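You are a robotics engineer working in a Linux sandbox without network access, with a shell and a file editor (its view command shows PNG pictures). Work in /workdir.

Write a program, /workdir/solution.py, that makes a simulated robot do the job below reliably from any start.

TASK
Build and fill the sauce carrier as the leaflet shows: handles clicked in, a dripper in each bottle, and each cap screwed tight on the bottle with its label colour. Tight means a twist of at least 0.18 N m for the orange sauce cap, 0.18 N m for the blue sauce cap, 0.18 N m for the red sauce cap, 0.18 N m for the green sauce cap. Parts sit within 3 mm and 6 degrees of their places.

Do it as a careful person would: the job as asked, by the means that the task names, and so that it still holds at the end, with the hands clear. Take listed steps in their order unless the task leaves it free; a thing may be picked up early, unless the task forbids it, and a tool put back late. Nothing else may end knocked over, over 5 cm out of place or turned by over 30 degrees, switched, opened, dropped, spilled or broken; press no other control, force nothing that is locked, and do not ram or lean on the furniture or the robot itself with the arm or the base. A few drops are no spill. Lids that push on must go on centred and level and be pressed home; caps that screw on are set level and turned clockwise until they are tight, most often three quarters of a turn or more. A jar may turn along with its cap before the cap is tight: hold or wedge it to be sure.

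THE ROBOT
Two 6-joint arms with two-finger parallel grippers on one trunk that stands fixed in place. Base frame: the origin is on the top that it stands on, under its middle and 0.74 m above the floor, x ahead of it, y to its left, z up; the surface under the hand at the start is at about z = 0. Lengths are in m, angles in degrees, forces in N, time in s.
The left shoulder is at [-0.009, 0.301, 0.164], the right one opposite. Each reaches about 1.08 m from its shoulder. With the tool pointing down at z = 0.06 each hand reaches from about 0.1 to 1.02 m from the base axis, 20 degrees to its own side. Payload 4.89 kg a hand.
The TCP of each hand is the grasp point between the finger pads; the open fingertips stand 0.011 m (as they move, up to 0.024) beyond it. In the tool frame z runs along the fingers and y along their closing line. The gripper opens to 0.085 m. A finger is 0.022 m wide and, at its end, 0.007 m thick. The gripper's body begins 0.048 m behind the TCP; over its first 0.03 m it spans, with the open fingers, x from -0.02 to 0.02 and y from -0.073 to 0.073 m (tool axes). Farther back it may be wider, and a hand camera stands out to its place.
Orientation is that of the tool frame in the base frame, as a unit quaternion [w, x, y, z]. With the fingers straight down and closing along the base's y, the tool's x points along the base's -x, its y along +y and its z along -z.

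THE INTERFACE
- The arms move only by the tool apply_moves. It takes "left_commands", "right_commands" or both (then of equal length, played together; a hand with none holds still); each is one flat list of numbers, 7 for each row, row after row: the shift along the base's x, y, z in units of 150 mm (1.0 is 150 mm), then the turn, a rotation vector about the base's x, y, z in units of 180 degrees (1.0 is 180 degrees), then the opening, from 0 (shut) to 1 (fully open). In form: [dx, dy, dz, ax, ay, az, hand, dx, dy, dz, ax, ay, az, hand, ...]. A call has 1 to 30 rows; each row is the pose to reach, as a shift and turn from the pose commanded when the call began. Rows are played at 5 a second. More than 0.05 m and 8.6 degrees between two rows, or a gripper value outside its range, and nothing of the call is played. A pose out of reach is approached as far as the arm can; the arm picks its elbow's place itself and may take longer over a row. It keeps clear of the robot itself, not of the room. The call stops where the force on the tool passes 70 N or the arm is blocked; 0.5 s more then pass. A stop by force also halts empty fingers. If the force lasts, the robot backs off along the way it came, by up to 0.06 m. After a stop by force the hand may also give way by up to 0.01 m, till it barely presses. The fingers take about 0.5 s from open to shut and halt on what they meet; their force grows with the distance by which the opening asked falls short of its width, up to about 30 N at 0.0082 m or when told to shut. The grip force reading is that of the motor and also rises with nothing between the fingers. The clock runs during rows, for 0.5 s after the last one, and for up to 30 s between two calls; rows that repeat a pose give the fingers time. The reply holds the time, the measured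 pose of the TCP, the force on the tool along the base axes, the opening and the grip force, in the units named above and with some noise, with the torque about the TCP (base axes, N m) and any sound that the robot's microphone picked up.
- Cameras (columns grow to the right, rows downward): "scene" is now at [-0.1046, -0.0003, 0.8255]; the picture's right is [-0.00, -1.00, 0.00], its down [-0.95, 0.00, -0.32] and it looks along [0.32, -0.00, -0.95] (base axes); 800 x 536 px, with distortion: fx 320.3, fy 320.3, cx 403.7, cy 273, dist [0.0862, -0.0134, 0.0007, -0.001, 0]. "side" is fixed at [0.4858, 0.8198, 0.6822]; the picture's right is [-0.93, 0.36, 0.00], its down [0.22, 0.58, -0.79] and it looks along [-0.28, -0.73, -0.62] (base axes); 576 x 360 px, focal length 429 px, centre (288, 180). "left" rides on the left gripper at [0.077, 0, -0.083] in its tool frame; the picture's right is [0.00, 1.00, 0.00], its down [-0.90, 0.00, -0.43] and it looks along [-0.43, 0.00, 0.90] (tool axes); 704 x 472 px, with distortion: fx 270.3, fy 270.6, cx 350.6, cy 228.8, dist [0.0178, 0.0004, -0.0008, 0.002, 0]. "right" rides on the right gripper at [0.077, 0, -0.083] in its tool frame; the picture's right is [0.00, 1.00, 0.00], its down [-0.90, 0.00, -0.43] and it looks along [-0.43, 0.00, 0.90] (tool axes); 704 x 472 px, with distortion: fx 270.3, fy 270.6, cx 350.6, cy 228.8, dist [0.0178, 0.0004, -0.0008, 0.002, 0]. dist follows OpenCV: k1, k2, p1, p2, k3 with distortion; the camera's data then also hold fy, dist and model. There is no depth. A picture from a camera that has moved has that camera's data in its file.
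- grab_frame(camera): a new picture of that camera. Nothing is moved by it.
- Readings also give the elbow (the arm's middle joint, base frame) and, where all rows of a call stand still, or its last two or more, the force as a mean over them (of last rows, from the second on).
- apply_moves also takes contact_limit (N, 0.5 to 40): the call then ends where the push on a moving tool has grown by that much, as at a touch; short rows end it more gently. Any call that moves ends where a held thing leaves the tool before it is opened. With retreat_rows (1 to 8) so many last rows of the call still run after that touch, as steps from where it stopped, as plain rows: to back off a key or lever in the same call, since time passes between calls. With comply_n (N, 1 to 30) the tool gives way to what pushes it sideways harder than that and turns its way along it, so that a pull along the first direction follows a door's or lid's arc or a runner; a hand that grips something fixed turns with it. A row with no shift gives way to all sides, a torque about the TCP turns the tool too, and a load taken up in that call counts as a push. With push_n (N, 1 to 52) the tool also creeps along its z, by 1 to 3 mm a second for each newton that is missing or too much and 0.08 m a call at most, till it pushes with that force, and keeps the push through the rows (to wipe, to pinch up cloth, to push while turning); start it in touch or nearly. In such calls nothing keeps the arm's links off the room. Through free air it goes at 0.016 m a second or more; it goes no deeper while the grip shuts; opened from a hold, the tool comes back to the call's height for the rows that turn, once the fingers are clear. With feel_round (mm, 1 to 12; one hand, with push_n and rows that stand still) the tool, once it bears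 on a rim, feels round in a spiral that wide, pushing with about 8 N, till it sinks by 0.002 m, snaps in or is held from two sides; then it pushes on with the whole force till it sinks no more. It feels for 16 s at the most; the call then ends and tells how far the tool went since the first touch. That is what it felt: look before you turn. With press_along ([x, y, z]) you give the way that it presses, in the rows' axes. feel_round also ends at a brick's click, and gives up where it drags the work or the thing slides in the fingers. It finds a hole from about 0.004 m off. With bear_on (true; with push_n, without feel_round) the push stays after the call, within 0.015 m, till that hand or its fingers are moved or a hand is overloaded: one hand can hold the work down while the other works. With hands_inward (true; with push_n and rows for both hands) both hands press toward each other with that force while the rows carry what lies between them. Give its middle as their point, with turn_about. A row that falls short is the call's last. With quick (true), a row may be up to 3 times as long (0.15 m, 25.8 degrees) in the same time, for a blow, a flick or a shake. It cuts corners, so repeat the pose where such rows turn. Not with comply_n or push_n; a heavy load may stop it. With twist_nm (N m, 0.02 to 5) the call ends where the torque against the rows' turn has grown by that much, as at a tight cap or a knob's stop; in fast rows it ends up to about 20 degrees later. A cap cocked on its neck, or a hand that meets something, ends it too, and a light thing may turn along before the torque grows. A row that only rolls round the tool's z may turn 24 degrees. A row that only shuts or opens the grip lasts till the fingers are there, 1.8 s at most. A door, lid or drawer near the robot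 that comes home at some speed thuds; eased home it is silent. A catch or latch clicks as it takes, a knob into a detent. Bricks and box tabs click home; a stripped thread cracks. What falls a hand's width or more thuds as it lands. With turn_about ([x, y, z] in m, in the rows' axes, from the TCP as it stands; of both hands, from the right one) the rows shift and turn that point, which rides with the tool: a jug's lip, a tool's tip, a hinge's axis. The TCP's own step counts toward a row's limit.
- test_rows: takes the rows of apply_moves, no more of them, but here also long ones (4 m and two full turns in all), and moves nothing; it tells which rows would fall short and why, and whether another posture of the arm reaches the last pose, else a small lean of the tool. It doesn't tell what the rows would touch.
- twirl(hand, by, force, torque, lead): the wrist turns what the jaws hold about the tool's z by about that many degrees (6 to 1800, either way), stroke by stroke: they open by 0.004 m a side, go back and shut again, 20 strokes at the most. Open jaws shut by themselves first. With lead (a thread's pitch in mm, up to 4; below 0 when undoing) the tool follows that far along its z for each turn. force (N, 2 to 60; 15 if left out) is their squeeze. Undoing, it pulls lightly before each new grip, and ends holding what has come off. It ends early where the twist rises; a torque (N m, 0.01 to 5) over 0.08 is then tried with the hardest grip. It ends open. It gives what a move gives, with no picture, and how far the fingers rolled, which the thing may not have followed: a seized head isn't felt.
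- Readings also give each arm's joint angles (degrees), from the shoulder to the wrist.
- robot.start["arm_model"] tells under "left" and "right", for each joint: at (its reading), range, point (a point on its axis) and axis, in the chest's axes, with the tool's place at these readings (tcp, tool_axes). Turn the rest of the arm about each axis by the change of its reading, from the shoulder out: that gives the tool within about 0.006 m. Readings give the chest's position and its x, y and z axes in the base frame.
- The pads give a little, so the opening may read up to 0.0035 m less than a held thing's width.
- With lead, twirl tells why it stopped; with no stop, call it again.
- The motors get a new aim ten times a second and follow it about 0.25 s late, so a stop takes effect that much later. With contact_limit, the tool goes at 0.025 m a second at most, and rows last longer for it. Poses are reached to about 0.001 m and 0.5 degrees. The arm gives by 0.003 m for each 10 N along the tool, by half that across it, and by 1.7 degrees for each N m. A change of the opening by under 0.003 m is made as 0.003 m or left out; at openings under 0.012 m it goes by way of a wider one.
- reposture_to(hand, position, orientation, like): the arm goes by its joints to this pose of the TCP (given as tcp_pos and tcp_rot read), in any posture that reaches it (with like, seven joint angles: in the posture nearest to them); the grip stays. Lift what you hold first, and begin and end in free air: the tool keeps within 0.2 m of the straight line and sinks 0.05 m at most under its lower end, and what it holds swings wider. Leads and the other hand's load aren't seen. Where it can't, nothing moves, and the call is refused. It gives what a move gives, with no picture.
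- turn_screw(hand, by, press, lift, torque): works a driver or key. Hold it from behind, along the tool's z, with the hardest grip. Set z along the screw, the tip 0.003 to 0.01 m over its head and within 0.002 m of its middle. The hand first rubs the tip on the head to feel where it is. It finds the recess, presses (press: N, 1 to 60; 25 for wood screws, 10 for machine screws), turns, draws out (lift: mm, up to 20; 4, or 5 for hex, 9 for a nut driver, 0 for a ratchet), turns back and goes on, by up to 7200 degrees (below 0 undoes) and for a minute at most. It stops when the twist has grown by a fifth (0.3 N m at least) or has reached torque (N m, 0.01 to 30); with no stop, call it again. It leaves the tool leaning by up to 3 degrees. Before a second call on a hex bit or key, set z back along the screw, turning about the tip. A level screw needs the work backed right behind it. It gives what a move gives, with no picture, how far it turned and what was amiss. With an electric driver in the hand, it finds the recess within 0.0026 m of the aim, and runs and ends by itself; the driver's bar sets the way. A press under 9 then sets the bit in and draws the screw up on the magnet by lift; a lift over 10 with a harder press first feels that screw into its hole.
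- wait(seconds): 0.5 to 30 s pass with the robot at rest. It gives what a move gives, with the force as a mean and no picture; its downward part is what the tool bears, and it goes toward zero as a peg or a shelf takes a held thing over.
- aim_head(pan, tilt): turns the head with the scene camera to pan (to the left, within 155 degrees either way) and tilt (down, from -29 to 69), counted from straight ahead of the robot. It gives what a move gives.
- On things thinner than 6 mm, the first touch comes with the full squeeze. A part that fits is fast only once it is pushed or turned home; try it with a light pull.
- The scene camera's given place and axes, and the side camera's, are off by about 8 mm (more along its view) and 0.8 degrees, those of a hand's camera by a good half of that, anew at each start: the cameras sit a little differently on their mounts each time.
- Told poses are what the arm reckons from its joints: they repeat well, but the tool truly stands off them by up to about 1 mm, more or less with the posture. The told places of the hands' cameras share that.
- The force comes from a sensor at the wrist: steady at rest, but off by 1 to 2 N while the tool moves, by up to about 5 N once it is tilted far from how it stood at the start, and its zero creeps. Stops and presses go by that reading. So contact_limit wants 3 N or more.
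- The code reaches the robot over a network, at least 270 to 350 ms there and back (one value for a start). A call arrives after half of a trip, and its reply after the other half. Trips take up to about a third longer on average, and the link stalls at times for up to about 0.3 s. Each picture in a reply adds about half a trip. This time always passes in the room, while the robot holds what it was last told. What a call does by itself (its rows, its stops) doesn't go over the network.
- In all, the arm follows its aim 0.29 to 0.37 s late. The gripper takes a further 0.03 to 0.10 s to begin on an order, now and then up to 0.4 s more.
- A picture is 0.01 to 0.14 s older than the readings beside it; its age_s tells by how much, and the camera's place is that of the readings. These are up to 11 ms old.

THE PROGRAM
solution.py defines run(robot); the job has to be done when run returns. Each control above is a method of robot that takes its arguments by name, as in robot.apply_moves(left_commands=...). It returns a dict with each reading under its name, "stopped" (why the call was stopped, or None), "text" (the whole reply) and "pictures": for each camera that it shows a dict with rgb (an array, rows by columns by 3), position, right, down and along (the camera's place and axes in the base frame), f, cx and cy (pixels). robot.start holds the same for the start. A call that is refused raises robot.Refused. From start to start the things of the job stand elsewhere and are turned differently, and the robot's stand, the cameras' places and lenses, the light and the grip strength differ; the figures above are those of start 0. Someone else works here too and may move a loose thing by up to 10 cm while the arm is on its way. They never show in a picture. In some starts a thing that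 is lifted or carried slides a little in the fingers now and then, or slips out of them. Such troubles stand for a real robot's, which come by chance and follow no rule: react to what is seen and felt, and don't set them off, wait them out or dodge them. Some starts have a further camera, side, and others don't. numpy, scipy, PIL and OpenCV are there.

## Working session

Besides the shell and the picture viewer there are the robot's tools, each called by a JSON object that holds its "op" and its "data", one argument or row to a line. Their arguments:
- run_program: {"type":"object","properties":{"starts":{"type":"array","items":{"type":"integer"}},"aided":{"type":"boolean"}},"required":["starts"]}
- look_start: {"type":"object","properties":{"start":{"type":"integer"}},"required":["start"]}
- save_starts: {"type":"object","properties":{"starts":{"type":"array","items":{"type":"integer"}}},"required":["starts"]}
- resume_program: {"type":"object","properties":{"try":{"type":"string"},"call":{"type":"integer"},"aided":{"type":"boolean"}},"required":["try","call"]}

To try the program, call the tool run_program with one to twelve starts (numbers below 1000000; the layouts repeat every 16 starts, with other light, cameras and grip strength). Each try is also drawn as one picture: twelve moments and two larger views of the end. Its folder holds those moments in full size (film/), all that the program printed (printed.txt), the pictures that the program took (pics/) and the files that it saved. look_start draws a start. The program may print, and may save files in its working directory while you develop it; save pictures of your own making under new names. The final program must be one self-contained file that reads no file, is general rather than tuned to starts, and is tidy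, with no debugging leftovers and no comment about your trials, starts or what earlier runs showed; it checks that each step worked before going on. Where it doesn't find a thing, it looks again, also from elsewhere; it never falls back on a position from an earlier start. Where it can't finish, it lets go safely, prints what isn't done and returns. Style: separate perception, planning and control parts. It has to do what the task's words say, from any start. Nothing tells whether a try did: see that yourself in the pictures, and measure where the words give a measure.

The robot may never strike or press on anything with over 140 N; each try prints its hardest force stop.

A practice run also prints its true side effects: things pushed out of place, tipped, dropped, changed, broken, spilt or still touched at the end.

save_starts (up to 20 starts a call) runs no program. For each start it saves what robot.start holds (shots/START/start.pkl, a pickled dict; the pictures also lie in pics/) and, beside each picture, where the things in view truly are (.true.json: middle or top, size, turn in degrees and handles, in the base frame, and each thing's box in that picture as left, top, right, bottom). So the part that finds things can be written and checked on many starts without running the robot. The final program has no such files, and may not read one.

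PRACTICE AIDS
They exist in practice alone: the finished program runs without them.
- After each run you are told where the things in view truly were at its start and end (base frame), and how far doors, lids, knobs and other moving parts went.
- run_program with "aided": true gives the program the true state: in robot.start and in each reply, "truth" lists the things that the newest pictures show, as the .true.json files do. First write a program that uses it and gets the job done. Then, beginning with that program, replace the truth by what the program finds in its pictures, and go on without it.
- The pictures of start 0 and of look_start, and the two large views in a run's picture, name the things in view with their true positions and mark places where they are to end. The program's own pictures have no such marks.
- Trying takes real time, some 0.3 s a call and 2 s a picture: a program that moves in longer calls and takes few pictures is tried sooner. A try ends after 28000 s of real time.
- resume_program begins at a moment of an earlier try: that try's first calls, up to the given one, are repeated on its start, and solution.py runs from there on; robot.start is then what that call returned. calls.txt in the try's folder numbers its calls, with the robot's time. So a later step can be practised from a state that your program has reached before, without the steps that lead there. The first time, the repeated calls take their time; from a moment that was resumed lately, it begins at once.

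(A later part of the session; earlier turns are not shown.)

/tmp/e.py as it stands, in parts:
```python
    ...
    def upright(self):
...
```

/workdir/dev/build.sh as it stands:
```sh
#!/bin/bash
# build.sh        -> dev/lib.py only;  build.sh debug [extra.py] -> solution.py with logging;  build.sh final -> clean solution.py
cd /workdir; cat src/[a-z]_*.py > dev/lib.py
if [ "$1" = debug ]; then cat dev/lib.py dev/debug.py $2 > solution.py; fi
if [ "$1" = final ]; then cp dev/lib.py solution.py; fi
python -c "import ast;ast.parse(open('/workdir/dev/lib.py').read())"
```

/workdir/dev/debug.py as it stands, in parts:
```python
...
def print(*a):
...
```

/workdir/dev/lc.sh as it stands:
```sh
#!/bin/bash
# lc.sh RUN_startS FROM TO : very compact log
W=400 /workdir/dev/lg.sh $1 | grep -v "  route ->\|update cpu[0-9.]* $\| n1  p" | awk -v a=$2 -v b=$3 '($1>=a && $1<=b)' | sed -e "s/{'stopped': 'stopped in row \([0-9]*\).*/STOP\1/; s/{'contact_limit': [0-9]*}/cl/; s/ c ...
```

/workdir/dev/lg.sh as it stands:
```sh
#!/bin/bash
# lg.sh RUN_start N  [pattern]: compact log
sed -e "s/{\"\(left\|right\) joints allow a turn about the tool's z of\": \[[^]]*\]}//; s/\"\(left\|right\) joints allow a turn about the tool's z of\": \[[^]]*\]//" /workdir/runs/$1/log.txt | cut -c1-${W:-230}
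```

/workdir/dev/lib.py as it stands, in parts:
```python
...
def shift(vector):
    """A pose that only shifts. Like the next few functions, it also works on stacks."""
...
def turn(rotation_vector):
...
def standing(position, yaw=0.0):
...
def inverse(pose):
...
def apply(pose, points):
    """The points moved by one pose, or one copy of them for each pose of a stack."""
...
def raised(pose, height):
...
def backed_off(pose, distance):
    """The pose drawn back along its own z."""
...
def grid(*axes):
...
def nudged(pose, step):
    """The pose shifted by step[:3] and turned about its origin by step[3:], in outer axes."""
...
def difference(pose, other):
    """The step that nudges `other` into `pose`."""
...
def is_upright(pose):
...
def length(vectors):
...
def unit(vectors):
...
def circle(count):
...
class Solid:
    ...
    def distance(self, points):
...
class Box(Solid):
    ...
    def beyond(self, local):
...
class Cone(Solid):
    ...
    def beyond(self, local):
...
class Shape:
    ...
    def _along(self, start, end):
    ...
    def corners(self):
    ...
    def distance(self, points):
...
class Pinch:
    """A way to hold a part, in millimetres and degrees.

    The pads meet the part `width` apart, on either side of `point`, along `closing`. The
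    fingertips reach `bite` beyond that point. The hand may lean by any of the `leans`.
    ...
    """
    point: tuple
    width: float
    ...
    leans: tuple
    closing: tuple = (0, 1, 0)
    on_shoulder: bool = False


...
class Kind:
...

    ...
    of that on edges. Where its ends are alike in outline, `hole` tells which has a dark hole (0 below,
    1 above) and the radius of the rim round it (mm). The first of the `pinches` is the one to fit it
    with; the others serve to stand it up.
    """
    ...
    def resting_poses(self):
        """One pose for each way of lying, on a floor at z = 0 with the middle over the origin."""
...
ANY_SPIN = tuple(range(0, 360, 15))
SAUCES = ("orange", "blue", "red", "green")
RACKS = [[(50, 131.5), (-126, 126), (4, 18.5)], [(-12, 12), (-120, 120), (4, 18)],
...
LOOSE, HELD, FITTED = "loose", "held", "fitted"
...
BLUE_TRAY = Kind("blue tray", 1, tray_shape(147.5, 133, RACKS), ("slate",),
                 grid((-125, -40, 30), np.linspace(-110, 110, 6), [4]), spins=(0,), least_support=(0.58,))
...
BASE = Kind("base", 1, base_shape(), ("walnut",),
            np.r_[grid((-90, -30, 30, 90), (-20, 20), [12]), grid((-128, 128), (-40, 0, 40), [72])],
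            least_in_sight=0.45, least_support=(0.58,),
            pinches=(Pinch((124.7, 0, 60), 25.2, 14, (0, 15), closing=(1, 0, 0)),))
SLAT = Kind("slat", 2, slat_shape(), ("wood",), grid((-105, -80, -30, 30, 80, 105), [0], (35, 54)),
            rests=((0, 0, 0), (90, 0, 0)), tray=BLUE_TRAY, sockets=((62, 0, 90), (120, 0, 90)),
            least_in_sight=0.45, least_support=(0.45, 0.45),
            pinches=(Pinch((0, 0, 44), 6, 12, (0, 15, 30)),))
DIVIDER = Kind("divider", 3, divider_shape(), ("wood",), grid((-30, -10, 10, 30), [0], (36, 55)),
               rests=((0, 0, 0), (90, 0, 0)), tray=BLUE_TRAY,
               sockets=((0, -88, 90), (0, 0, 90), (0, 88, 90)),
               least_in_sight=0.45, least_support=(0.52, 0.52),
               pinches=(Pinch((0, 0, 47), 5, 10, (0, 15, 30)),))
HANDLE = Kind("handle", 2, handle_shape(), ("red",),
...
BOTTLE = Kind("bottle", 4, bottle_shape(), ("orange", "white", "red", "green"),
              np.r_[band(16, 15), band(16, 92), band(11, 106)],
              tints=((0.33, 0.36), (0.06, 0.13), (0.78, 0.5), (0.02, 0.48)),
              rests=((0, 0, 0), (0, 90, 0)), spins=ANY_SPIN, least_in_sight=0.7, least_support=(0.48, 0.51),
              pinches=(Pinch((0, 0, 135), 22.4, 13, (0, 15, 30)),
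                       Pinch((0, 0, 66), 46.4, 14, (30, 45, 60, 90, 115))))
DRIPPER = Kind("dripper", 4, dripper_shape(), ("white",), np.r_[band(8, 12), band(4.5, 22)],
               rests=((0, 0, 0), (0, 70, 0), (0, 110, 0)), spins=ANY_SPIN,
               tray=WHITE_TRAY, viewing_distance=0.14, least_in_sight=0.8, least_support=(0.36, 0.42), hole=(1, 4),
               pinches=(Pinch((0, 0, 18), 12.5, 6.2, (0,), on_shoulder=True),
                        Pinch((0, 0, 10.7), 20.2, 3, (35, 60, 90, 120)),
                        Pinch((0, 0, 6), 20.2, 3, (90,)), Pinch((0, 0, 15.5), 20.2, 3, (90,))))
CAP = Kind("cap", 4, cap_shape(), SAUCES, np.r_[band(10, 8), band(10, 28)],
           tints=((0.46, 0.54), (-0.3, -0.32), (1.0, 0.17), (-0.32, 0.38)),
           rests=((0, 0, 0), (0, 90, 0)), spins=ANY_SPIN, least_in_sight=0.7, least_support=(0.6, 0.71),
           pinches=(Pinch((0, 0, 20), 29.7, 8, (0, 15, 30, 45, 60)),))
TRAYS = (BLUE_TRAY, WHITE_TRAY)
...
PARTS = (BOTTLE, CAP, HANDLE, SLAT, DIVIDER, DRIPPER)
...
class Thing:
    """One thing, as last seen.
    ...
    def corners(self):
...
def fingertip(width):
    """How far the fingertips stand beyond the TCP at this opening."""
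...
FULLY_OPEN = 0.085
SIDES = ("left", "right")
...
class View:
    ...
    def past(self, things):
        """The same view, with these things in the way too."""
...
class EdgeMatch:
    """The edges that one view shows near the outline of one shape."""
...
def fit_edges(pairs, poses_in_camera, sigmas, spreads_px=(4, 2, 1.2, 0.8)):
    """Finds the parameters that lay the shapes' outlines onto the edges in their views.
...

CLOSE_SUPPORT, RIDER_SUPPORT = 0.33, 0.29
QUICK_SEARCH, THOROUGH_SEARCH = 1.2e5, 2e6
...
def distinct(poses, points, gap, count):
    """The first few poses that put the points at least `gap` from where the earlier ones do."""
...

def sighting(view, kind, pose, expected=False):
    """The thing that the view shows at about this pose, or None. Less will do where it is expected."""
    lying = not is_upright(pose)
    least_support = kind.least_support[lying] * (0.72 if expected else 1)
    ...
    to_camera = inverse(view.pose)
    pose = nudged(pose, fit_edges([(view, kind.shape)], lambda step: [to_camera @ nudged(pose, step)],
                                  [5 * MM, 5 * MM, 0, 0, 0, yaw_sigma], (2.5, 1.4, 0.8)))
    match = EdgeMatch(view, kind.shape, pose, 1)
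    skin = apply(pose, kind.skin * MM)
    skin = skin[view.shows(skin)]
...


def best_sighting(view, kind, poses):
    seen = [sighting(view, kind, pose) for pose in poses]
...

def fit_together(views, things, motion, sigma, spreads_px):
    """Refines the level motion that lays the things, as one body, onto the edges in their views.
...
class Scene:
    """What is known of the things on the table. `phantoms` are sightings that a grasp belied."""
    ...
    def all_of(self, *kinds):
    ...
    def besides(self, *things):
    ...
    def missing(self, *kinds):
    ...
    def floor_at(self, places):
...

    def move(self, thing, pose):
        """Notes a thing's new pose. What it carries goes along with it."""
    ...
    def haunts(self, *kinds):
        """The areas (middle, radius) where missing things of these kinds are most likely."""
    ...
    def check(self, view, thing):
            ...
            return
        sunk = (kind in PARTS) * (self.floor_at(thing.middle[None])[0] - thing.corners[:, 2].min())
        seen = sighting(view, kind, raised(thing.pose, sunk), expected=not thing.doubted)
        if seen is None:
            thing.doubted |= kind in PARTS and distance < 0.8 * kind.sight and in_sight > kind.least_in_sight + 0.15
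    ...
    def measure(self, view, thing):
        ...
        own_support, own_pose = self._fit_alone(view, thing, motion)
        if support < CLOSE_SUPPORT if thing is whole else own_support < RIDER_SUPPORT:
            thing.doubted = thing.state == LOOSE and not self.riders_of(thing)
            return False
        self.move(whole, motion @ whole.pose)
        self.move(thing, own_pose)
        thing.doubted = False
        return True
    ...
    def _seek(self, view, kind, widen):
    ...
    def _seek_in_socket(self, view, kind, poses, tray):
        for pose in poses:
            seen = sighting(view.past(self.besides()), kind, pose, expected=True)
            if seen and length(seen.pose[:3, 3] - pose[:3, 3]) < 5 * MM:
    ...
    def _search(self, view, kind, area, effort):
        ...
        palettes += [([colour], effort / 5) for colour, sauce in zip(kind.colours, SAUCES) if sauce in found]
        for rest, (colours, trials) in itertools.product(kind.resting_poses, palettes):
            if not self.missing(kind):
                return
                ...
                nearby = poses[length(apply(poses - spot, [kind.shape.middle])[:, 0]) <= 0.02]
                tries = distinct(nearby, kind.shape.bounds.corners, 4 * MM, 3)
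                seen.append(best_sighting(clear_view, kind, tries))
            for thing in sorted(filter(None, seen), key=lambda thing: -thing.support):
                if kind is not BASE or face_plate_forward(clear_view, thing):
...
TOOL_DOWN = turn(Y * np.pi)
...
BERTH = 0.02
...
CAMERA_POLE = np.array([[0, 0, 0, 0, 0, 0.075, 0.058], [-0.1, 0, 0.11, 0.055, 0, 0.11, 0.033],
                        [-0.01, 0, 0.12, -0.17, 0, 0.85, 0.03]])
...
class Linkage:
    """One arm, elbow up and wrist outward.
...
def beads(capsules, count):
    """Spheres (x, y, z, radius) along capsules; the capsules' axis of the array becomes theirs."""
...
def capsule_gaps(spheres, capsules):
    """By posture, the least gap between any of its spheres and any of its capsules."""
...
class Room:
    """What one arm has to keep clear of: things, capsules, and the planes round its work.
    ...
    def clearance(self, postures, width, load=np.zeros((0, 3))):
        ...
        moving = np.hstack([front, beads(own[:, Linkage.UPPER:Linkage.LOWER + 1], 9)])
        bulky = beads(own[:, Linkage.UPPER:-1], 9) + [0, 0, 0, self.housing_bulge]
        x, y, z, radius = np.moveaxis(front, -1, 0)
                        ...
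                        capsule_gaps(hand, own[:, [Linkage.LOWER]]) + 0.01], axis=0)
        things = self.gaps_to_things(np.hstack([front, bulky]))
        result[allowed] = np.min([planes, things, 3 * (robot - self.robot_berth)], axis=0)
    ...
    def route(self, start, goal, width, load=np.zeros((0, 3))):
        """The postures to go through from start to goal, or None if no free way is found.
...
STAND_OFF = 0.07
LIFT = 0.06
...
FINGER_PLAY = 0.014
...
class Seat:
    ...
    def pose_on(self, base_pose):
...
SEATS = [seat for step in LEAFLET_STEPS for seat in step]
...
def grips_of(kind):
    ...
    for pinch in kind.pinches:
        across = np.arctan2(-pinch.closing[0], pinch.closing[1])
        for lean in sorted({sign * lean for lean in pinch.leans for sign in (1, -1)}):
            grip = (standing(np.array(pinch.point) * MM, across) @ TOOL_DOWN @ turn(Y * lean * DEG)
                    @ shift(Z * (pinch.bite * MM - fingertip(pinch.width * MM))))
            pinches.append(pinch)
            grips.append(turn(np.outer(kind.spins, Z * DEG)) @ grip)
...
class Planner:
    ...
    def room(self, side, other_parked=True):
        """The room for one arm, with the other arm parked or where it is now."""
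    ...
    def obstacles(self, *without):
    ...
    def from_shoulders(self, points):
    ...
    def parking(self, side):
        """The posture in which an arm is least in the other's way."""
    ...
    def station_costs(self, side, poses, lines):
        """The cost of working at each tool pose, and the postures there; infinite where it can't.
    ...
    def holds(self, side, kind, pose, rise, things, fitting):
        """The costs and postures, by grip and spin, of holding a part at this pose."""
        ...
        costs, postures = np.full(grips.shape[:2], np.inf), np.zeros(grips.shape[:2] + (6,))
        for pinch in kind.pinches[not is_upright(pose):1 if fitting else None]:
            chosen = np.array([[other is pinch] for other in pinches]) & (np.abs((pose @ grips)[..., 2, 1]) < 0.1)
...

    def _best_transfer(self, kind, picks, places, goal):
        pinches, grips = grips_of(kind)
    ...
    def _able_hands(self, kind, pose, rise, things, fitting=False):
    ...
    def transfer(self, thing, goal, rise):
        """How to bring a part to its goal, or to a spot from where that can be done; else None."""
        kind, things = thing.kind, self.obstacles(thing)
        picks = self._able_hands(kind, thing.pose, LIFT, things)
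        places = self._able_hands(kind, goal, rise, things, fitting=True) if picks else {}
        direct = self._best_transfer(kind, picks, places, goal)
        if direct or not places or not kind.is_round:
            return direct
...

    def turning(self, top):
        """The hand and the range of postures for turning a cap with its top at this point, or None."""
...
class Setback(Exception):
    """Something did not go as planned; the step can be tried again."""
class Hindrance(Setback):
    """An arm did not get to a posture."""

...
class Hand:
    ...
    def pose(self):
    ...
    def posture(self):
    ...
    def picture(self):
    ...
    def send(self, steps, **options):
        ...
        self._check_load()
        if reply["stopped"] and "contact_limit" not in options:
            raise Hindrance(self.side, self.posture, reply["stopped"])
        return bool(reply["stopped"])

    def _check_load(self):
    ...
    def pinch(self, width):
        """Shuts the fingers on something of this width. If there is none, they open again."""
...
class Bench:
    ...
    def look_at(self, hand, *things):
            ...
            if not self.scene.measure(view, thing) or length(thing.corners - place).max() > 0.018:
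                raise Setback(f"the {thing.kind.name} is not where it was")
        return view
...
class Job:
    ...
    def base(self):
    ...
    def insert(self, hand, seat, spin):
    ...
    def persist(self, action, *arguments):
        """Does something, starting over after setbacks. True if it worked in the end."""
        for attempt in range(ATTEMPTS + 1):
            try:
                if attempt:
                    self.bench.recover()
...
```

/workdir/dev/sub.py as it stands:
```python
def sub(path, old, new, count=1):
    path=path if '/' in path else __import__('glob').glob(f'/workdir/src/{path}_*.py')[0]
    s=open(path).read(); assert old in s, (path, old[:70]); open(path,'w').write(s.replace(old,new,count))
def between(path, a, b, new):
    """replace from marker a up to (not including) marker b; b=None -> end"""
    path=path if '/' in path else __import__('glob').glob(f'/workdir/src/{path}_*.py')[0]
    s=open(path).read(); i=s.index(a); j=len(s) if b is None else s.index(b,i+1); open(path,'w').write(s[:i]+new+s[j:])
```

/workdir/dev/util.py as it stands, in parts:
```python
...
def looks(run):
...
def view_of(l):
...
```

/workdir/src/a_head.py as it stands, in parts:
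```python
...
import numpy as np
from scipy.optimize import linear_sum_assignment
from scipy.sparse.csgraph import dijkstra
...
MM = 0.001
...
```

```bash
cd /workdir && python - <<'E'
import sys; sys.path.insert(0,'dev')
from sub import *
sub('f','beads(own[:, Linkage.UPPER:-1], 9) + [0','beads(own[:, Linkage.ELBOW:-1], 9) + [0')
sub('f','np.hstack([front, bulky])','np.hstack([moving, bulky])')
E
dev/build.sh; cd dev; cat > tmp.py <<'E'
from util import *
l=look('025_start48',160); S,P=planner_of(l)
print(P.room('left',False).route(P.post['left'],P.parking('left'),.02))
for r,n in ('025_start33',218),('025_start35',311):
    l=look(r,n); S,P=planner_of(l); base=S.all_of(BASE)[0]
    for t in S.things:
        if t.state==LOOSE and t.kind in (BOTTLE,CAP,DRIPPER): print(t.sauce,t.kind.name,t.middle*1000,t.pose[:3,2],t.doubted)
    t=[t for t in S.all_of(BOTTLE) if t.state==LOOSE][0]; seat=SEATS[5]
    for bul in 0,.026:
        Room.housing_bulge=bul
        print({s:P.holds(s,BOTTLE,t.pose,LIFT,P.obstacles(t),False)[0].min(axis=1) for s in SIDES})
        tr=P.transfer(t,seat.pose_on(base.pose),.082); print(tr and (tr.side,tr.cost,tr.goal[:3,3]))
E
python tmp.py; python - <<'E'
import sys; sys.path.insert(0,'/workdir/dev')
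from util import *
ims=[]
for r,n in ('025_start33',145),('025_start35',179),('025_start56',210),('025_start57',225),('025_start43',209),('025_start54',293):
    L=looks(r); l=min(L,key=lambda l:abs(l['n']-n)+(l['n']<n)*100); print(r,l['n']); ims.append(cv2.resize(view_of(l).picture.rgb.clip(0,255).astype(np.uint8),None,fx=.75,fy=.75,interpolation=cv2.INTER_AREA))
save('a',*ims,cols=3)
E
```

```text
[[ 1.42  0.38  0.43  0.    0.   -0.31]
 [ 2.62  0.36  0.42  0.    0.    0.  ]]
orange bottle [ 247.54 -229.89   27.  ] [-0.96 -0.27  0.  ] False
blue cap [ 224.16 -299.43   15.  ] [0. 0. 1.] False
green cap [ 300.88 -135.17   19.  ] [0. 0. 1.] False
orange cap [ 369.72 -133.3    19.  ] [0. 0. 1.] False
red cap [ 439.3  -133.29   19.  ] [0. 0. 1.] False
 dripper [440.41 -59.12  15.  ] [0. 0. 1.] False
{'left': array([inf, inf, inf, inf, inf, inf, inf, inf, inf, inf, inf, inf, inf, inf, inf]), 'right': array([inf, inf, inf, inf, inf, inf, inf, inf, inf, inf, inf, inf, inf, inf, inf])}
None
{'left': array([inf, inf, inf, inf, inf, inf, inf, inf, inf, inf, inf, inf, inf, inf, inf]), 'right': array([inf, inf, inf, inf, inf, inf, inf, inf, inf, inf, inf, inf, inf, inf, inf])}
None
orange bottle [ 336.15 -173.77   27.  ] [0.8 0.6 0. ] False
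blue cap [ 224.38 -169.22   19.  ] [0. 0. 1.] False
green cap [ 300.18 -135.03   19.  ] [0. 0. 1.] False
red cap [ 440.28 -134.07   19.  ] [0. 0. 1.] False
orange cap [ 370.44 -131.96   19.  ] [0. 0. 1.] True
 dripper [301.07 -58.65  15.  ] [0. 0. 1.] False
 dripper [370.68 -58.72  15.  ] [0. 0. 1.] False
{'left': array([inf, inf, inf, inf, inf, inf, inf, inf, inf, inf, inf, inf, inf, inf, inf]), 'right': array([inf, inf, inf, inf, inf, inf, inf, inf, inf, inf, inf, inf, inf, inf, inf])}
None
{'left': array([inf, inf, inf, inf, inf, inf, inf, inf, inf, inf, inf, inf, inf, inf, inf]), 'right': array([inf, inf, inf, inf, inf, inf, inf, inf, inf, inf, inf, inf, inf, inf, inf])}
None
025_start33 145
025_start35 179
025_start56 210
025_start57 225
025_start43 209
025_start54 293
```

View /workdir/pics/a.png

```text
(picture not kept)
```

```bash
cd /workdir
export C=190; dev/lc.sh 025_start54 256 263; grep -v "  mv \|route" runs/025_start54/log.txt | awk '($1>=288 && $1<=300) || ($1>=347 && $1<=356) || ($1>=431 && $1<=444) || ($1>=461 && $1<=470)' | cut -c1-230
```

```text
258 mv l n2 p[299.4 339.5 42.7] w15.5 F[ 0. 0. -0.2] T[0.02 0.05 0. ] 
259 mv l n5 cl p[299.4 339.6 39.9] w15.5 F[0.1 0.6 0.6] T[-0.01 0.08 0.01] STOP5
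260 mv l n2 p[299.5 339.6 39.7] w16.0 F[-0.4 0.3 2.6] T[-0.01 0.06 0.01] 
261 mv l n2 p[299.8 339.5 39.9] w12.7 F[-0.1 0.1 1.6] T[0.01 0.02 0.01] STOP2
261 PRINT Setback: the left arm stopped in row 2 (left hand): the held thing left the tool; the commanded pose is now the measured one.
261 recover 
262 mv l n5 p[299.5 339.7 109.6] w12.7 F[ 0.9 -0.3 -1.3] T[ 0.07 0.18 -0.02] 
263 find base dripper
263 pick_up < dripper [299.6 339.8 4. ] y0.0 up1.00 loose> T(left w12.5 lean0 c1.33)
263 stand_before left < dripper [299.6 339.8 4. ] y0.0 up1.00 loose> [ 0. -0. 36.2] 0.0265
263 route [ 0.24 0.21 0.19 0. -0. 0.02] [0.24 0.21 0.19 0. 0. 2.91] 0.0265 []
288 643   lower_load -> 0.0000 cpu0.0
291 646   closeup True < dripper [405.4 509.3 145. ] y26.3 up1.00 fitted> moved[-0.49  0.12  0.  ] sup0.63 true-est[ 0.6 -0.3  0. ] yaw-64.0 tilt0 cpu0.1
291 646 find base dripper
291 646 pick_up < dripper [369.5 340.1   4. ] y0.0 up1.00 loose> T(left w12.5 lean0 c1.30)
291 646 stand_before left < dripper [369.5 340.1   4. ] y0.0 up1.00 loose> [ 0.  -0.  36.2] 0.0265
293 650   update cpu0.4 +< dripper [439.7 339.8   4. ] y0.0 up1.00 loose>s0.55 true-est[0.3 0.2 0. ] yaw-90.0 tilt0
293 650   closeup False < dripper [369.5 340.1   4. ] y0.0 up1.00 loose?> moved[0. 0. 0.] sup0.31 true-est[ 0.5 -0.1  0. ] yaw-90.0 tilt0 cpu0.1
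293 650 PRINT Setback: the dripper is not where it was.
293 650 recover 
293 650 find base dripper
293 650 pick_up < dripper [230.1 340.2   4. ] y0.0 up1.00 loose> T(right w20.2 lean35 c2.90)
293 650 stand_before right < dripper [230.1 340.2   4. ] y0.0 up1.00 loose> [ 8.6 -8.6 28.1] 0.0342
299 676   update cpu4.3 
299 676   closeup True < dripper [230.3 339.4   4. ] y0.0 up1.00 loose> moved[ 0.26 -0.79  0.  ] sup0.43 true-est[-0.3  0.6  0. ] yaw-90.0 tilt0 cpu0.1
347 788   closeup True < dripper [351.8 527.  145. ] y86.3 up1.00 fitted> moved[0.64 0.59 0.  ] sup0.66 true-est[0.2 0.  0. ] yaw-3.0 tilt0 cpu0.1
347 788 find base dripper
347 788 pick_up < dripper [439.7 339.8   4. ] y0.0 up1.00 loose> T(left w12.5 lean0 c1.28)
347 788 stand_before left < dripper [439.7 339.8   4. ] y0.0 up1.00 loose> [ 0.   0.  36.2] 0.0265
349 792   update cpu3.7 
349 792   closeup False < dripper [439.7 339.8   4. ] y0.0 up1.00 loose?> moved[0. 0. 0.] sup0.28 true-est[0.3 0.2 0. ] yaw-90.0 tilt0 cpu0.1
349 792 PRINT Setback: the dripper is not where it was.
349 792 recover 
349 792 find base dripper
349 792 go_to_see [0.37 0.32 0.02] 0.1400 []
351 798   update cpu3.9 ~< dripper [439.7 339.8   4. ] y0.0 up1.00 loose> true-est[0.3 0.2 0. ] yaw-90.0 tilt0
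351 798 pick_up < dripper [439.7 339.8   4. ] y0.0 up1.00 loose> T(left w12.5 lean0 c1.25)
351 798 stand_before left < dripper [439.7 339.8   4. ] y0.0 up1.00 loose> [ 0.   0.  36.2] 0.0265
353 806   update cpu3.6 
353 806   closeup True < dripper [439.6 340.5   4. ] y0.0 up1.00 loose> moved[-0.12  0.63  0.  ] sup0.33 true-est[ 0.4 -0.5  0. ] yaw-90.0 tilt0 cpu0.1
431 1036   update cpu0.1 ~< dripper [369.5 340.1   4. ] y0.0 up1.00 loose> true-est[ 0.5 -0.1  0. ] yaw-90.0 tilt0
431 1036 pick_up < dripper [369.5 340.1   4. ] y0.0 up1.00 loose> T(left w12.5 lean0 c1.35)
431 1036 stand_before left < dripper [369.5 340.1   4. ] y0.0 up1.00 loose> [ 0.  -0.  36.2] 0.0265
437 1061   update cpu0.1 
437 1061   closeup False < dripper [369.5 340.1   4. ] y0.0 up1.00 loose?> moved[0. 0. 0.] sup0.32 true-est[ 0.5 -0.1  0. ] yaw-90.0 tilt0 cpu0.1
437 1061 PRINT Setback: the dripper is not where it was.
437 1061 recover 
437 1061 find base dripper
437 1061 go_to_see [0.37 0.32 0.02] 0.1400 []
439 1064   update cpu5.0 
439 1064 go_to_see [0.25 0.32 0.02] 0.1400 [[0.44 0.28 0.25]]
441 1072   update cpu0.1 ~< dripper [369.5 340.1   4. ] y0.0 up1.00 loose> true-est[ 0.5 -0.1  0. ] yaw-90.0 tilt0
441 1072 pick_up < dripper [369.5 340.1   4. ] y0.0 up1.00 loose> T(left w12.5 lean0 c1.22)
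441 1072 stand_before left < dripper [369.5 340.1   4. ] y0.0 up1.00 loose> [ 0.  -0.  36.2] 0.0265
443 1077   update cpu0.1 
443 1077   closeup False < dripper [369.5 340.1   4. ] y0.0 up1.00 loose?> moved[0. 0. 0.] sup0.30 true-est[ 0.5 -0.1  0. ] yaw-90.0 tilt0 cpu0.1
443 1077 PRINT Setback: the dripper is not where it was.
443 1077 recover 
443 1077 find base dripper
443 1077 go_to_see [0.37 0.32 0.02] 0.1400 []
461 1132   update cpu0.1 
461 1132   closeup False < dripper [369.5 340.1   4. ] y0.0 up1.00 loose?> moved[0. 0. 0.] sup0.31 true-est[ 0.5 -0.1  0. ] yaw-90.0 tilt0 cpu0.1
461 1132 PRINT Setback: the dripper is not where it was.
461 1132 recover 
461 1132 find base dripper
461 1132 go_to_see [0.37 0.32 0.02] 0.1400 []
463 1136   update cpu5.6 
463 1136 go_to_see [0.25 0.32 0.02] 0.1400 [[0.44 0.28 0.25]]
465 1144   update cpu0.1 ~< dripper [369.5 340.1   4. ] y0.0 up1.00 loose> true-est[ 0.5 -0.1  0. ] yaw-90.0 tilt0
465 1144 pick_up < dripper [369.5 340.1   4. ] y0.0 up1.00 loose> T(left w12.5 lean0 c1.22)
465 1144 stand_before left < dripper [369.5 340.1   4. ] y0.0 up1.00 loose> [ 0.  -0.  36.2] 0.0265
467 1149   update cpu0.1 
467 1149   closeup True < dripper [369.9 340.2   4. ] y0.0 up1.00 loose> moved[0.35 0.12 0.  ] sup0.34 true-est[ 0.1 -0.2  0. ] yaw-90.0 tilt0 cpu0.1
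```

```bash
cd /workdir && sed -n '/^def is_upright/,/^def /p;/^class Box/,$p' src/b_geometry.py | head -190
```

```text
def is_upright(pose):
    return pose[2, 2] > 0.97


def wrapped(angle):
class Box(Solid):
    def __init__(self, spans, frame):
        self.low, self.high = np.sort(spans, axis=1).T
        super().__init__(np.r_[np.eye(3), -np.eye(3)], np.r_[self.high, -self.low], grid(*spans), frame)

    def beyond(self, local):
        return np.maximum(self.low - local, local - self.high)


class Cone(Solid):
    def __init__(self, z0, r0, z1, r1, frame, sides=24):
        self.heights, self.radii, self.frame = (z0, z1), (r0, r1), frame
        radial = circle(sides)
        normals = unit(radial * (z1 - z0) + Z * (r0 - r1))
        offsets = np.sum(normals * (radial * r0 * np.cos(np.pi / sides) + Z * z0), axis=1)
        super().__init__(np.r_[normals, [Z, -Z]], np.r_[offsets, z1, -z0],
                         np.r_[radial * r0 + Z * z0, radial * r1 + Z * z1], frame)

    def beyond(self, local):
        height = local[..., 2]
        return np.stack([length(local[..., :2]) - np.interp(height, self.heights, self.radii),
                         np.maximum(self.heights[0] - height, height - self.heights[1])], axis=-1)

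    def silhouettes(self, eye):
        (z0, z1), (r0, r1), local = self.heights, self.radii, apply(self.back, eye)
        cosine = (r0 + (r1 - r0) * (local[2] - z0) / (z1 - z0)) / max(length(local[:2]), MM)
        for sign in (1, -1) if abs(cosine) < 1 else ():
            angle = np.arctan2(local[1], local[0]) + sign * np.arccos(cosine)
            radial = np.array([np.cos(angle), np.sin(angle), 0])
            yield apply(self.frame, [radial * r0 + Z * z0, radial * r1 + Z * z1])


class Shape:
    """A rigid thing as convex solids, with the edges that it shows in a picture.

    The building methods take millimetres and return the shape, so that they chain.
    """

    def __init__(self, spacing_mm=2.0):
        self.spacing = spacing_mm * MM
        self.solids, self.cones = [], []
        self.points, self.tangents = np.zeros((0, 3)), np.zeros((0, 3))

    def _add_edge(self, points, tangents):
        self.points = np.r_[self.points, points]
        self.tangents = np.r_[self.tangents, np.broadcast_to(tangents, points.shape)]

    def _along(self, start, end):
        count = max(1, int(round(length(end - start) / self.spacing)))
        return start + np.outer((np.arange(count) + 0.5) / count, end - start)

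    def boxes(self, spans_mm, frame=np.eye(4), creases=True):
        """Adds boxes that are joined into one body, and the creases of that body."""
        boxes = [Box(np.array(spans) * MM, frame) for spans in spans_mm]
        self.solids += boxes
        for box in boxes if creases else ():
            for start, end in itertools.combinations(box.corners, 2):
                across = np.eye(3)[start == end]
                if len(across) != 2:
                    continue
                points = self._along(start, end)
                filled = sum(self.distance(points + 0.1 * MM * (signs @ across)) < 0
                             for signs in np.array([[1, 1], [1, -1], [-1, 1], [-1, -1]]))
                self._add_edge(points[filled % 2 == 1], unit(end - start))
        return self

    def lathe(self, profile_mm, frame=np.eye(4)):
        """Adds a turned body, given as (height, radius) pairs along the frame's z."""
        profile = np.array(profile_mm) * MM
        for (z0, r0), (z1, r1) in zip(profile, profile[1:]):
            if z1 > z0:
                self.cones.append(Cone(z0, r0, z1, r1, frame))
                self.solids.append(self.cones[-1])
        return self

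    def rings(self, rings_mm, frame=np.eye(4)):
        """Adds round edges, given as (height, radius) pairs along the frame's z."""
        for height, radius in np.array(rings_mm) * MM:
            radial = circle(max(16, int(2 * np.pi * radius / self.spacing)))
            self._add_edge(apply(frame, radial * radius + Z * height),
                           np.cross(Z, radial) @ frame[:3, :3].T)
        return self

    def lines(self, vertices_mm):
        """Adds a chain of straight edges."""
        vertices = np.array(vertices_mm) * MM
        for start, end in zip(vertices, vertices[1:]):
            self._add_edge(self._along(start, end), unit(end - start))
        return self

    @cached_property
    def corners(self):
        return np.vstack([solid.corners for solid in self.solids])

    @cached_property
    def cores(self):
        """Points well inside the solids."""
        return np.vstack([(solid.corners + solid.corners.mean(axis=0)) / 2 for solid in self.solids])

    @cached_property
    def extremes(self):
        """Some dozens of the corners, spread evenly over the shape."""
        chosen = self.corners[:1]
        for _ in range(60):
            chosen = np.r_[chosen, self.corners[[cdist(self.corners, chosen).min(axis=1).argmax()]]]
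        return chosen

    @cached_property
    def bounds(self):
        return Box(np.c_[self.corners.min(axis=0), self.corners.max(axis=0)], np.eye(4))

    @cached_property
    def crosswise(self):
        """The same shape with only the edges along its y; the others tell little when seen edge-on."""
        shape, along_y = copy.copy(self), np.abs(self.tangents[:, 1]) > 0.99
        shape.points, shape.tangents = self.points[along_y], self.tangents[along_y]
        return shape

    @cached_property
    def middle(self):
        return (self.bounds.low + self.bounds.high) / 2

    def distance(self, points):
        return np.min([solid.distance(points) for solid in self.solids], axis=0)

    def hides(self, eye, points, margin):
        if not self.solids:
            return np.zeros(len(points), bool)
        hidden = self.bounds.hides(eye, points, margin)
        if hidden.any():
            hidden[hidden] = np.any([solid.hides(eye, points[hidden], margin)
                                     for solid in self.solids], axis=0)
        return hidden

    def outline(self, eye):
        """Points and tangents of the edges and silhouettes in sight of the eye."""
        points, tangents = [self.points], [self.tangents]
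        for cone in self.cones:
            for start, end in cone.silhouettes(eye):
                points.append(self._along(start, end))
                tangents.append(np.tile(unit(end - start), (len(points[-1]), 1)))
        points, tangents = np.vstack(points), np.vstack(tangents)
        seen = ~self.hides(eye, points, -0.1 * MM)
        return points[seen], tangents[seen]
```

```bash
cd /workdir && cat src/a_head.py | sed -n '1,23p'; python - <<'E'
import sys; sys.path.insert(0,'dev')
from sub import *
# geometry
sub('b','''    @cached_property
    def bounds(self):''','''    @cached_property
    def surface(self):
        """Points close together along all edges, and down the sides of the turned bodies."""
        sides = [self._along(*ends) for cone in self.cones for ends in zip(*np.split(cone.corners, 2))]
        return np.vstack([self.points, self.corners] + sides)

    @cached_property
    def bounds(self):''')
sub('a','import linear_sum_assignment','import linear_sum_assignment, linprog')
# kit
between('c','    The pads meet the part `width` apart','    point: tuple','''    The pads meet the part `width` apart, on either side of `point`, and the fingertips reach `bite`
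    beyond that point. The hand comes from above and closes along the part's y, unless it is `turned`
    from there, and it may lean about its closing line by any of the `leans`.
    With `on_shoulder`, the fingertips rest on a shoulder of the part, so that it can't tilt.
    """
''')
sub('c','    closing: tuple = (0, 1, 0)\n','    turned: tuple = (0, 0, 0)\n')
sub('c','(0, 15), closing=(1, 0, 0)),))','(0, 15), END_TO_END),))')
sub('c','SAUCES = (','END_TO_END, TOP_TO_BOTTOM = (0, 0, -90), (90, 0, 0)\nSAUCES = (')
sub('c','rests=((0, 0, 0), (90, 0, 0)), tray=BLUE_TRAY, sockets=((62','rests=((0, 0, 0), (0, 90, 0), (90, 0, 0)), tray=BLUE_TRAY, sockets=((62')
sub('c','pinches=(Pinch((0, 0, 44), 6, 12, (0, 15, 30)),))','''pinches=(Pinch((0, 0, 44), 6, 12, (0, 15, 30)), Pinch((20, 0, 44), 6, 10, (45, 60)),
                     Pinch((0, 0, 27.5), 55, -8.6, (45,), TOP_TO_BOTTOM),
                     Pinch((0, 0, 27.5), 55, 1.6, (0,), TOP_TO_BOTTOM)))''')
sub('c','pinches=(Pinch((0, 0, 47), 5, 10, (0, 15, 30)),))','''pinches=(Pinch((0, 0, 47), 5, 10, (0, 15, 30)), Pinch((0, 0, 30), 80, -9.1, (45,), END_TO_END),
                        Pinch((0, 0, 34), 80, -2.8, (70, 110), END_TO_END),
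                        Pinch((0, 0, 34), 80, 1.1, (90,), END_TO_END)))''')
sub('c','''Pinch((0, 0, 66), 46.4, 14, (30, 45, 60, 90, 115))))''','''Pinch((0, 0, 66), 46.4, 14, (30, 45, 60, 90, 115)),
                       Pinch((0, 0, 70), 46.4, 6, (45, 60, 90, 115)), Pinch((0, 0, 14), 45.2, 7, (70, 90, 115))))''')
sub('c','''The first of the `pinches` is the one to fit it
    with; the others serve to stand it up.''','''The first of the `pinches` is the one to fit it
    with; the others, the surest first, serve to stand it up.''')
# finding
sub('e','''def sighting(view, kind, pose, expected=False):
    """The thing that the view shows at about this pose, or None. Less will do where it is expected."""
''','''def sighting(view, kind, pose, settled, expected=False):
    """The thing that the view shows at about this pose, or None. Less will do where it is expected.

    `settled(kind, pose)` tells how a thing that lies about there rests on the ground.
    """
''')
between('e','    pose = nudged(pose, fit_edges([(view, kind.shape)], lambda step: [to_camera @ nudged(pose, step)],','    match = EdgeMatch(view, kind.shape, pose, 1)\n    skin','''    if lying:
        before, after = apply(np.array([pose, settled(kind, pose)]), [kind.shape.middle])[:, 0]
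        pose = settled(kind, shift((view.eye - before) * (after - before)[2] / max((view.eye - before)[2], 0.1)) @ pose)
    for _ in range(1 + lying):
        pose = nudged(pose, fit_edges([(view, kind.shape)], lambda step: [to_camera @ nudged(pose, step)],
                                      [5 * MM, 5 * MM, 0, 0, 0, yaw_sigma], (2.5, 1.4, 0.8)))
        pose = settled(kind, pose) if lying else pose
''')
between('e','def best_sighting(','def fit_together','')
sub('e','''                tries = distinct(nearby, kind.shape.bounds.corners, 4 * MM, 3)
                seen.append(best_sighting(clear_view, kind, tries))
''','''                tries = [sighting(clear_view, kind, pose, self.settled)
                         for pose in distinct(nearby, kind.shape.bounds.corners, 4 * MM, 3)]
                seen.append(max(filter(None, tries), key=lambda thing: thing.support, default=None))
''')
sub('e','seen = sighting(view.past(self.besides()), kind, pose, expected=True)','seen = sighting(view.past(self.besides()), kind, pose, self.settled, expected=True)')
sub('e','''        sunk = (kind in PARTS) * (self.floor_at(thing.middle[None])[0] - thing.corners[:, 2].min())
        seen = sighting(view, kind, raised(thing.pose, sunk), expected=not thing.doubted)
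''','''        sunk = (kind in PARTS and is_upright(thing.pose)) * (self.floor_at(thing.middle[None])[0] - thing.pose[2, 3])
        seen = sighting(view, kind, raised(thing.pose, sunk), self.settled, expected=not thing.doubted)
''')
sub('e','''    def move(self, thing, pose):''','''    def ground_at(self, places):
        """The heights of the table and the trays, with their rims and racks."""
        heights = np.zeros(len(places))
        for tray in self.all_of(*TRAYS):
            local = apply(inverse(tray.pose), places)
            for box in tray.kind.shape.solids:
                heights = np.maximum(heights, box.high[2] * (box.beyond(local)[:, :2].max(axis=1) < -0.7 * MM))
        return heights

    def settled(self, kind, pose):
        """The pose in which a part that lies about so rests on the ground: with its weight lowest."""
        along = unit(pose[:3, 2] * [1, 1, 0])
        ways = np.array([along, np.cross(Z, along) * (not kind.is_round)])
        for most_tilt in 0.3, 0.2, 0.05:
            points = apply(pose, kind.shape.surface)
            centre = points.mean(axis=0)
            rises = np.c_[np.ones(len(points)), (points - centre) @ ways.T]
            rise, *tilts = linprog([1, 0, 0], -rises, points[:, 2] - self.ground_at(points),
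                                   bounds=[(-1, 1)] + [(-most_tilt, most_tilt)] * 2).x
            pose = shift(centre + rise * Z) @ turn(np.cross(tilts @ ways, Z)) @ shift(-centre) @ pose
        return pose

    def move(self, thing, pose):''')
sub('e','''        if support < CLOSE_SUPPORT if thing is whole else own_support < RIDER_SUPPORT:
''','''        if (support if thing is whole else own_support) < min(CLOSE_SUPPORT, 0.6 * thing.kind.least_support[0]):
''')
sub('e','CLOSE_SUPPORT, RIDER_SUPPORT = 0.33, 0.29','CLOSE_SUPPORT = 0.32')
sub('e','''        self.move(thing, own_pose)
''','''        self.move(thing, own_pose if is_upright(own_pose) else self.settled(thing.kind, own_pose))
''')
sub('e','''        for rest, (colours, trials) in itertools.product(kind.resting_poses, palettes):
''','''        likely_rests = [rest for rest in kind.resting_poses if apply(rest, kind.shape.middle)[2] < 0.1]
        for rest, (colours, trials) in itertools.product(likely_rests, palettes):
''')
# plans
sub('g','''        across = np.arctan2(-pinch.closing[0], pinch.closing[1])
''','''        frame = shift(np.array(pinch.point) * MM) @ turn(np.array(pinch.turned) * DEG) @ TOOL_DOWN
''')
sub('g','''            grip = (standing(np.array(pinch.point) * MM, across) @ TOOL_DOWN @ turn(Y * lean * DEG)
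                    @ shift(Z * (pinch.bite * MM - fingertip(pinch.width * MM))))
''','''            grip = frame @ turn(Y * lean * DEG) @ shift(Z * (pinch.bite * MM - fingertip(pinch.width * MM)))
''')
between('g','        for pinch in kind.pinches[not is_upright(pose)','    def _best_transfer','''        for rank, pinch in list(enumerate(kind.pinches))[not is_upright(pose):1 if fitting else None]:
            chosen = np.array([[other is pinch] for other in pinches]) & (np.abs((pose @ grips)[..., 2, 1]) < 0.22)
            if chosen.any():
                costs[chosen], postures[chosen] = self.station_costs(side, pose @ grips[chosen], [
                    (things + [Thing(kind, pose)], min(pinch.width * MM + FINGER_PLAY, FULLY_OPEN),
                     lambda poses, share: backed_off(poses, share * STAND_OFF)),
                    (things, pinch.width * MM, lambda poses, share: raised(poses, share * rise))])
                costs[chosen] += 0.3 * rank
        return costs, postures

''')
between('g','        if direct or not places or not kind.is_round:','    def turning(self, top):','''        if direct or not places:
            return direct
        onward = [(spot, [places]) for spot in self.free_spots(kind, things, (thing.middle + goal[:3, 3]) / 2)]
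        for rest in kind.resting_poses:
            for spot, ends in onward:
                stops = []
                for pose in self.roomy_poses(kind, things, spot, rest) if ends else ():
                    stop = self._able_hands(kind, pose, LIFT, things)
                    if any(self._best_transfer(kind, stop, end, None) for end in ends):
                        first_leg = self._best_transfer(kind, picks, stop, pose)
                        if first_leg:
                            return first_leg
                        stops.append(stop)
                ends[:] = stops
        return None

    def roomy_poses(self, kind, things, spot, rest):
        """The poses in which a part can be put on a spot in this rest, with some room all round."""
        robot = np.vstack([CAMERA_POLE] + [np.r_[linkage.shoulder * [1, 1, 0], linkage.shoulder, 0.075]
                                           for linkage in self.linkages.values()])
        for yaw in np.arange(1 if kind.is_round and is_upright(rest) else 8) * 45 * DEG:
            pose = standing(spot, yaw) @ rest
            points = apply(pose, kind.shape.surface[::3])
            probes = points * [1, 1, 0] + (spot[2] + 5 * MM) * Z + np.resize(0.012 * circle(7), points.shape)
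            if (capsule_gaps(np.c_[probes, 0 * probes[:, 0]][None], robot)[0] > BERTH
                    and all(thing.distance(probes).min() > 4 * MM for thing in things)
                    and (points[:, 2].max() < 0.08 or self.from_shoulders(spot) > Linkage.HOUSING_SWEEP + 0.035)):
                yield pose

    def free_spots(self, kind, things, near):
        """Some spots on the bare table or a tray with room to stand a part, the nearest first."""
        sides = [linkage.shoulder[1] for linkage in self.linkages.values()]
        spots = grid(np.arange(0.05, 0.46, 0.05), np.arange(min(sides), max(sides), 0.05), [0])
        spots[:, 2] = self.scene.floor_at(spots)
        for middle, radius in self.scene.haunts(*self.scene.missing(*PARTS)):
            spots = spots[length(spots - middle) > radius]
        free = (spot for spot in spots[np.argsort(length(spots - near))]
                if list(self.roomy_poses(kind, things, spot, kind.resting_poses[0])))
        return itertools.islice(free, 30)

''')
sub('g','''        """How to bring a part to its goal, or to a spot from where that can be done; else None."""
''','''        """How to bring a part to its goal, or to a spot from where that can be done; else None.

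        On that spot it may have to be set down in each of its rests in turn, till it stands upright.
        """
''')
# control
sub('h','''        if reply["stopped"] and "contact_limit" not in options:
            raise Hindrance(self.side, self.posture, reply["stopped"])
        return bool(reply["stopped"])
''','''        stopped = bool(reply["stopped"]) and (bool(self.load) or "left the tool" not in reply["stopped"])
        if stopped and "contact_limit" not in options:
            raise Hindrance(self.side, self.posture, reply["stopped"])
        return stopped
''')
sub('h','"""An arm did not get to a posture."""','"""An arm did not get to a posture, or could not work there."""')
sub('i','''raise Setback(f"the {thing.kind.name} is not where it was")''','''raise Hindrance(hand.side, hand.posture, f"does not see the {thing.kind.name} where it was")''')
sub('i','''        """Does something, starting over after setbacks. True if it worked in the end."""
''','''        """Does something, starting over after setbacks. True if it worked in the end."""
        for postures in self.planner.hindered.values():
            postures.clear()
''')
E
dev/build.sh; cd dev; cat > tmp.py <<'E'
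from util import *
S=Scene()
for k in PARTS:
    for r in k.resting_poses[1:]:
        t0=time.time(); p=S.settled(k,r); print(k.name,len(k.shape.surface),difference(p,r)/U,round(time.time()-t0,3))
def truth_of(l,word): return [(np.array(t['centre'])*1000,t['yaw'],t.get('tilt')) for t in l['truth'] if word in t['name'] and t.get('tilt',0)>20]
for r,n0,n1,K in ('025_start56',209,240,BOTTLE),('025_start57',205,230,BOTTLE),('025_start43',180,225,DIVIDER),('025_start35',178,200,BOTTLE):
    for l in looks(r):
        if n0<=l['n']<=n1:
            S,P=planner_of(l); v=view_of(l); t0=time.time(); tr=truth_of(l,K.name)
            if not tr: continue
            t=min([t for t in S.all_of(K) if t.state==LOOSE],key=lambda t:length(t.middle*1000-tr[0][0])-1000*t.doubted); t.doubted=True; t.pose=standing(np.r_[t.middle[:2]+[.03,0],.004],0); t.carrier=None
            S._seek(v,K,0)
            print(r,l['n'],'lost' if t.doubted else (t.middle*1000-tr[0][0],round(np.arccos(t.pose[2,2])/DEG),tr[0][2],round(t.support,2)),round(time.time()-t0,1))
E
timeout 570 python tmp.py
```

```text
"""Build and fill the sauce carrier with two arms.

The file has five parts: geometry, the kit's shapes, perception, planning and control.
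Lengths are in metres and angles in radians unless a name says otherwise. A pose is a
4 x 4 matrix. Each part's own frame has its origin in the middle of its foot, z up.
"""
import copy
import itertools
from dataclasses import dataclass
from functools import cached_property, lru_cache

import cv2
import numpy as np
from scipy.optimize import linear_sum_assignment
from scipy.sparse.csgraph import dijkstra
from scipy.spatial.distance import cdist
from scipy.spatial.transform import Rotation

MM = 0.001
DEG = np.pi / 180
X, Y, Z = np.eye(3)


bottle 2311 [ 0.    0.   -0.42  0.   -0.42  0.  ] 0.019
cap 650 [0.   0.   0.11 0.   0.   0.  ] 0.007
handle 2614 [-0.01  0.    0.    0.    0.11  0.  ] 0.026
slat 1432 [0. 0. 0. 0. 0. 0.] 0.014
slat 1432 [0. 0. 0. 0. 0. 0.] 0.014
divider 580 [0. 0. 0. 0. 0. 0.] 0.007
dripper 831 [-0.04  0.    0.06  0.    0.56  0.  ] 0.007
dripper 831 [0.11 0.   0.28 0.   1.6  0.  ] 0.006
025_start56 210 lost 7.0
025_start56 212 lost 6.9
025_start56 214 lost 6.9
025_start56 216 lost 6.4
025_start56 218 lost 8.0
025_start56 220 lost 5.6
025_start56 222 lost 6.4
025_start56 224 lost 1.2
025_start56 226 lost 4.8
025_start56 228 lost 0.8
025_start56 230 lost 3.0
025_start56 232 lost 3.4
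025_start56 235 lost 7.7
025_start56 237 lost 3.5
025_start56 240 lost 1.7
025_start57 206 (array([ 1.09,  0.9 , -0.39]), 102, 103, np.float64(0.53)) 2.8
025_start57 208 lost 11.4
025_start57 210 (array([ 1.07, -0.35, -0.39]), 102, 103, np.float64(0.56)) 2.0
025_start57 212 lost 9.9
025_start57 214 lost 5.2
025_start57 216 lost 8.0
025_start57 218 (array([ 0.05, -0.04, -0.39]), 102, 103, np.float64(0.53)) 2.4
025_start57 221 lost 8.5
025_start57 223 lost 6.7
025_start57 225 lost 9.6
025_start57 227 (array([ 0.42,  0.34, -0.39]), 102, 103, np.float64(0.58)) 2.4
025_start57 229 lost 9.8
025_start43 182 (array([-1.07, -0.05,  1.29]), 71, 71, np.float64(0.76)) 4.4
025_start43 184 lost 7.9
025_start43 186 (array([ 0.54, -0.36,  0.78]), 71, 71, np.float64(0.63)) 4.4
025_start43 188 (array([ 0.25, -0.65,  1.11]), 71, 71, np.float64(0.61)) 4.5
025_start43 190 (array([ 0.2 , -0.82,  1.11]), 71, 71, np.float64(0.73)) 2.4
025_start43 192 lost 6.1
025_start43 194 lost 8.5
025_start43 198 (array([1.3 , 0.45, 1.1 ]), 71, 71, np.float64(0.61)) 3.3
025_start43 201 lost 4.9
025_start43 203 lost 2.7
025_start43 205 lost 3.8
025_start43 207 (array([ 0.55, -3.09,  1.06]), 71, 71, np.float64(0.74)) 4.3
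025_start43 209 (array([ 0.25, -0.18,  1.1 ]), 71, 71, np.float64(0.73)) 4.5
025_start43 211 (array([ 0.94, -0.32,  1.08]), 71, 71, np.float64(0.71)) 4.2
025_start43 213 (array([1.6 , 0.14, 1.12]), 71, 71, np.float64(0.69)) 4.2
025_start43 215 (array([-0.05, -0.83,  1.28]), 71, 71, np.float64(0.64)) 4.5
025_start43 217 (array([ 0.61, -0.39,  1.29]), 71, 71, np.float64(0.66)) 3.4
025_start43 219 lost 6.7
025_start43 221 (array([139.88, 171.4 ,   5.  ]), 90, 71, np.float64(0.62)) 3.0
025_start43 224 lost 5.7
025_start35 179 lost 7.0
025_start35 181 lost 7.0
025_start35 185 lost 7.6
025_start35 188 lost 4.7
025_start35 190 lost 5.1
025_start35 193 lost 4.6
025_start35 195 lost 5.4
025_start35 198 lost 5.8
025_start35 200 lost 6.2
```

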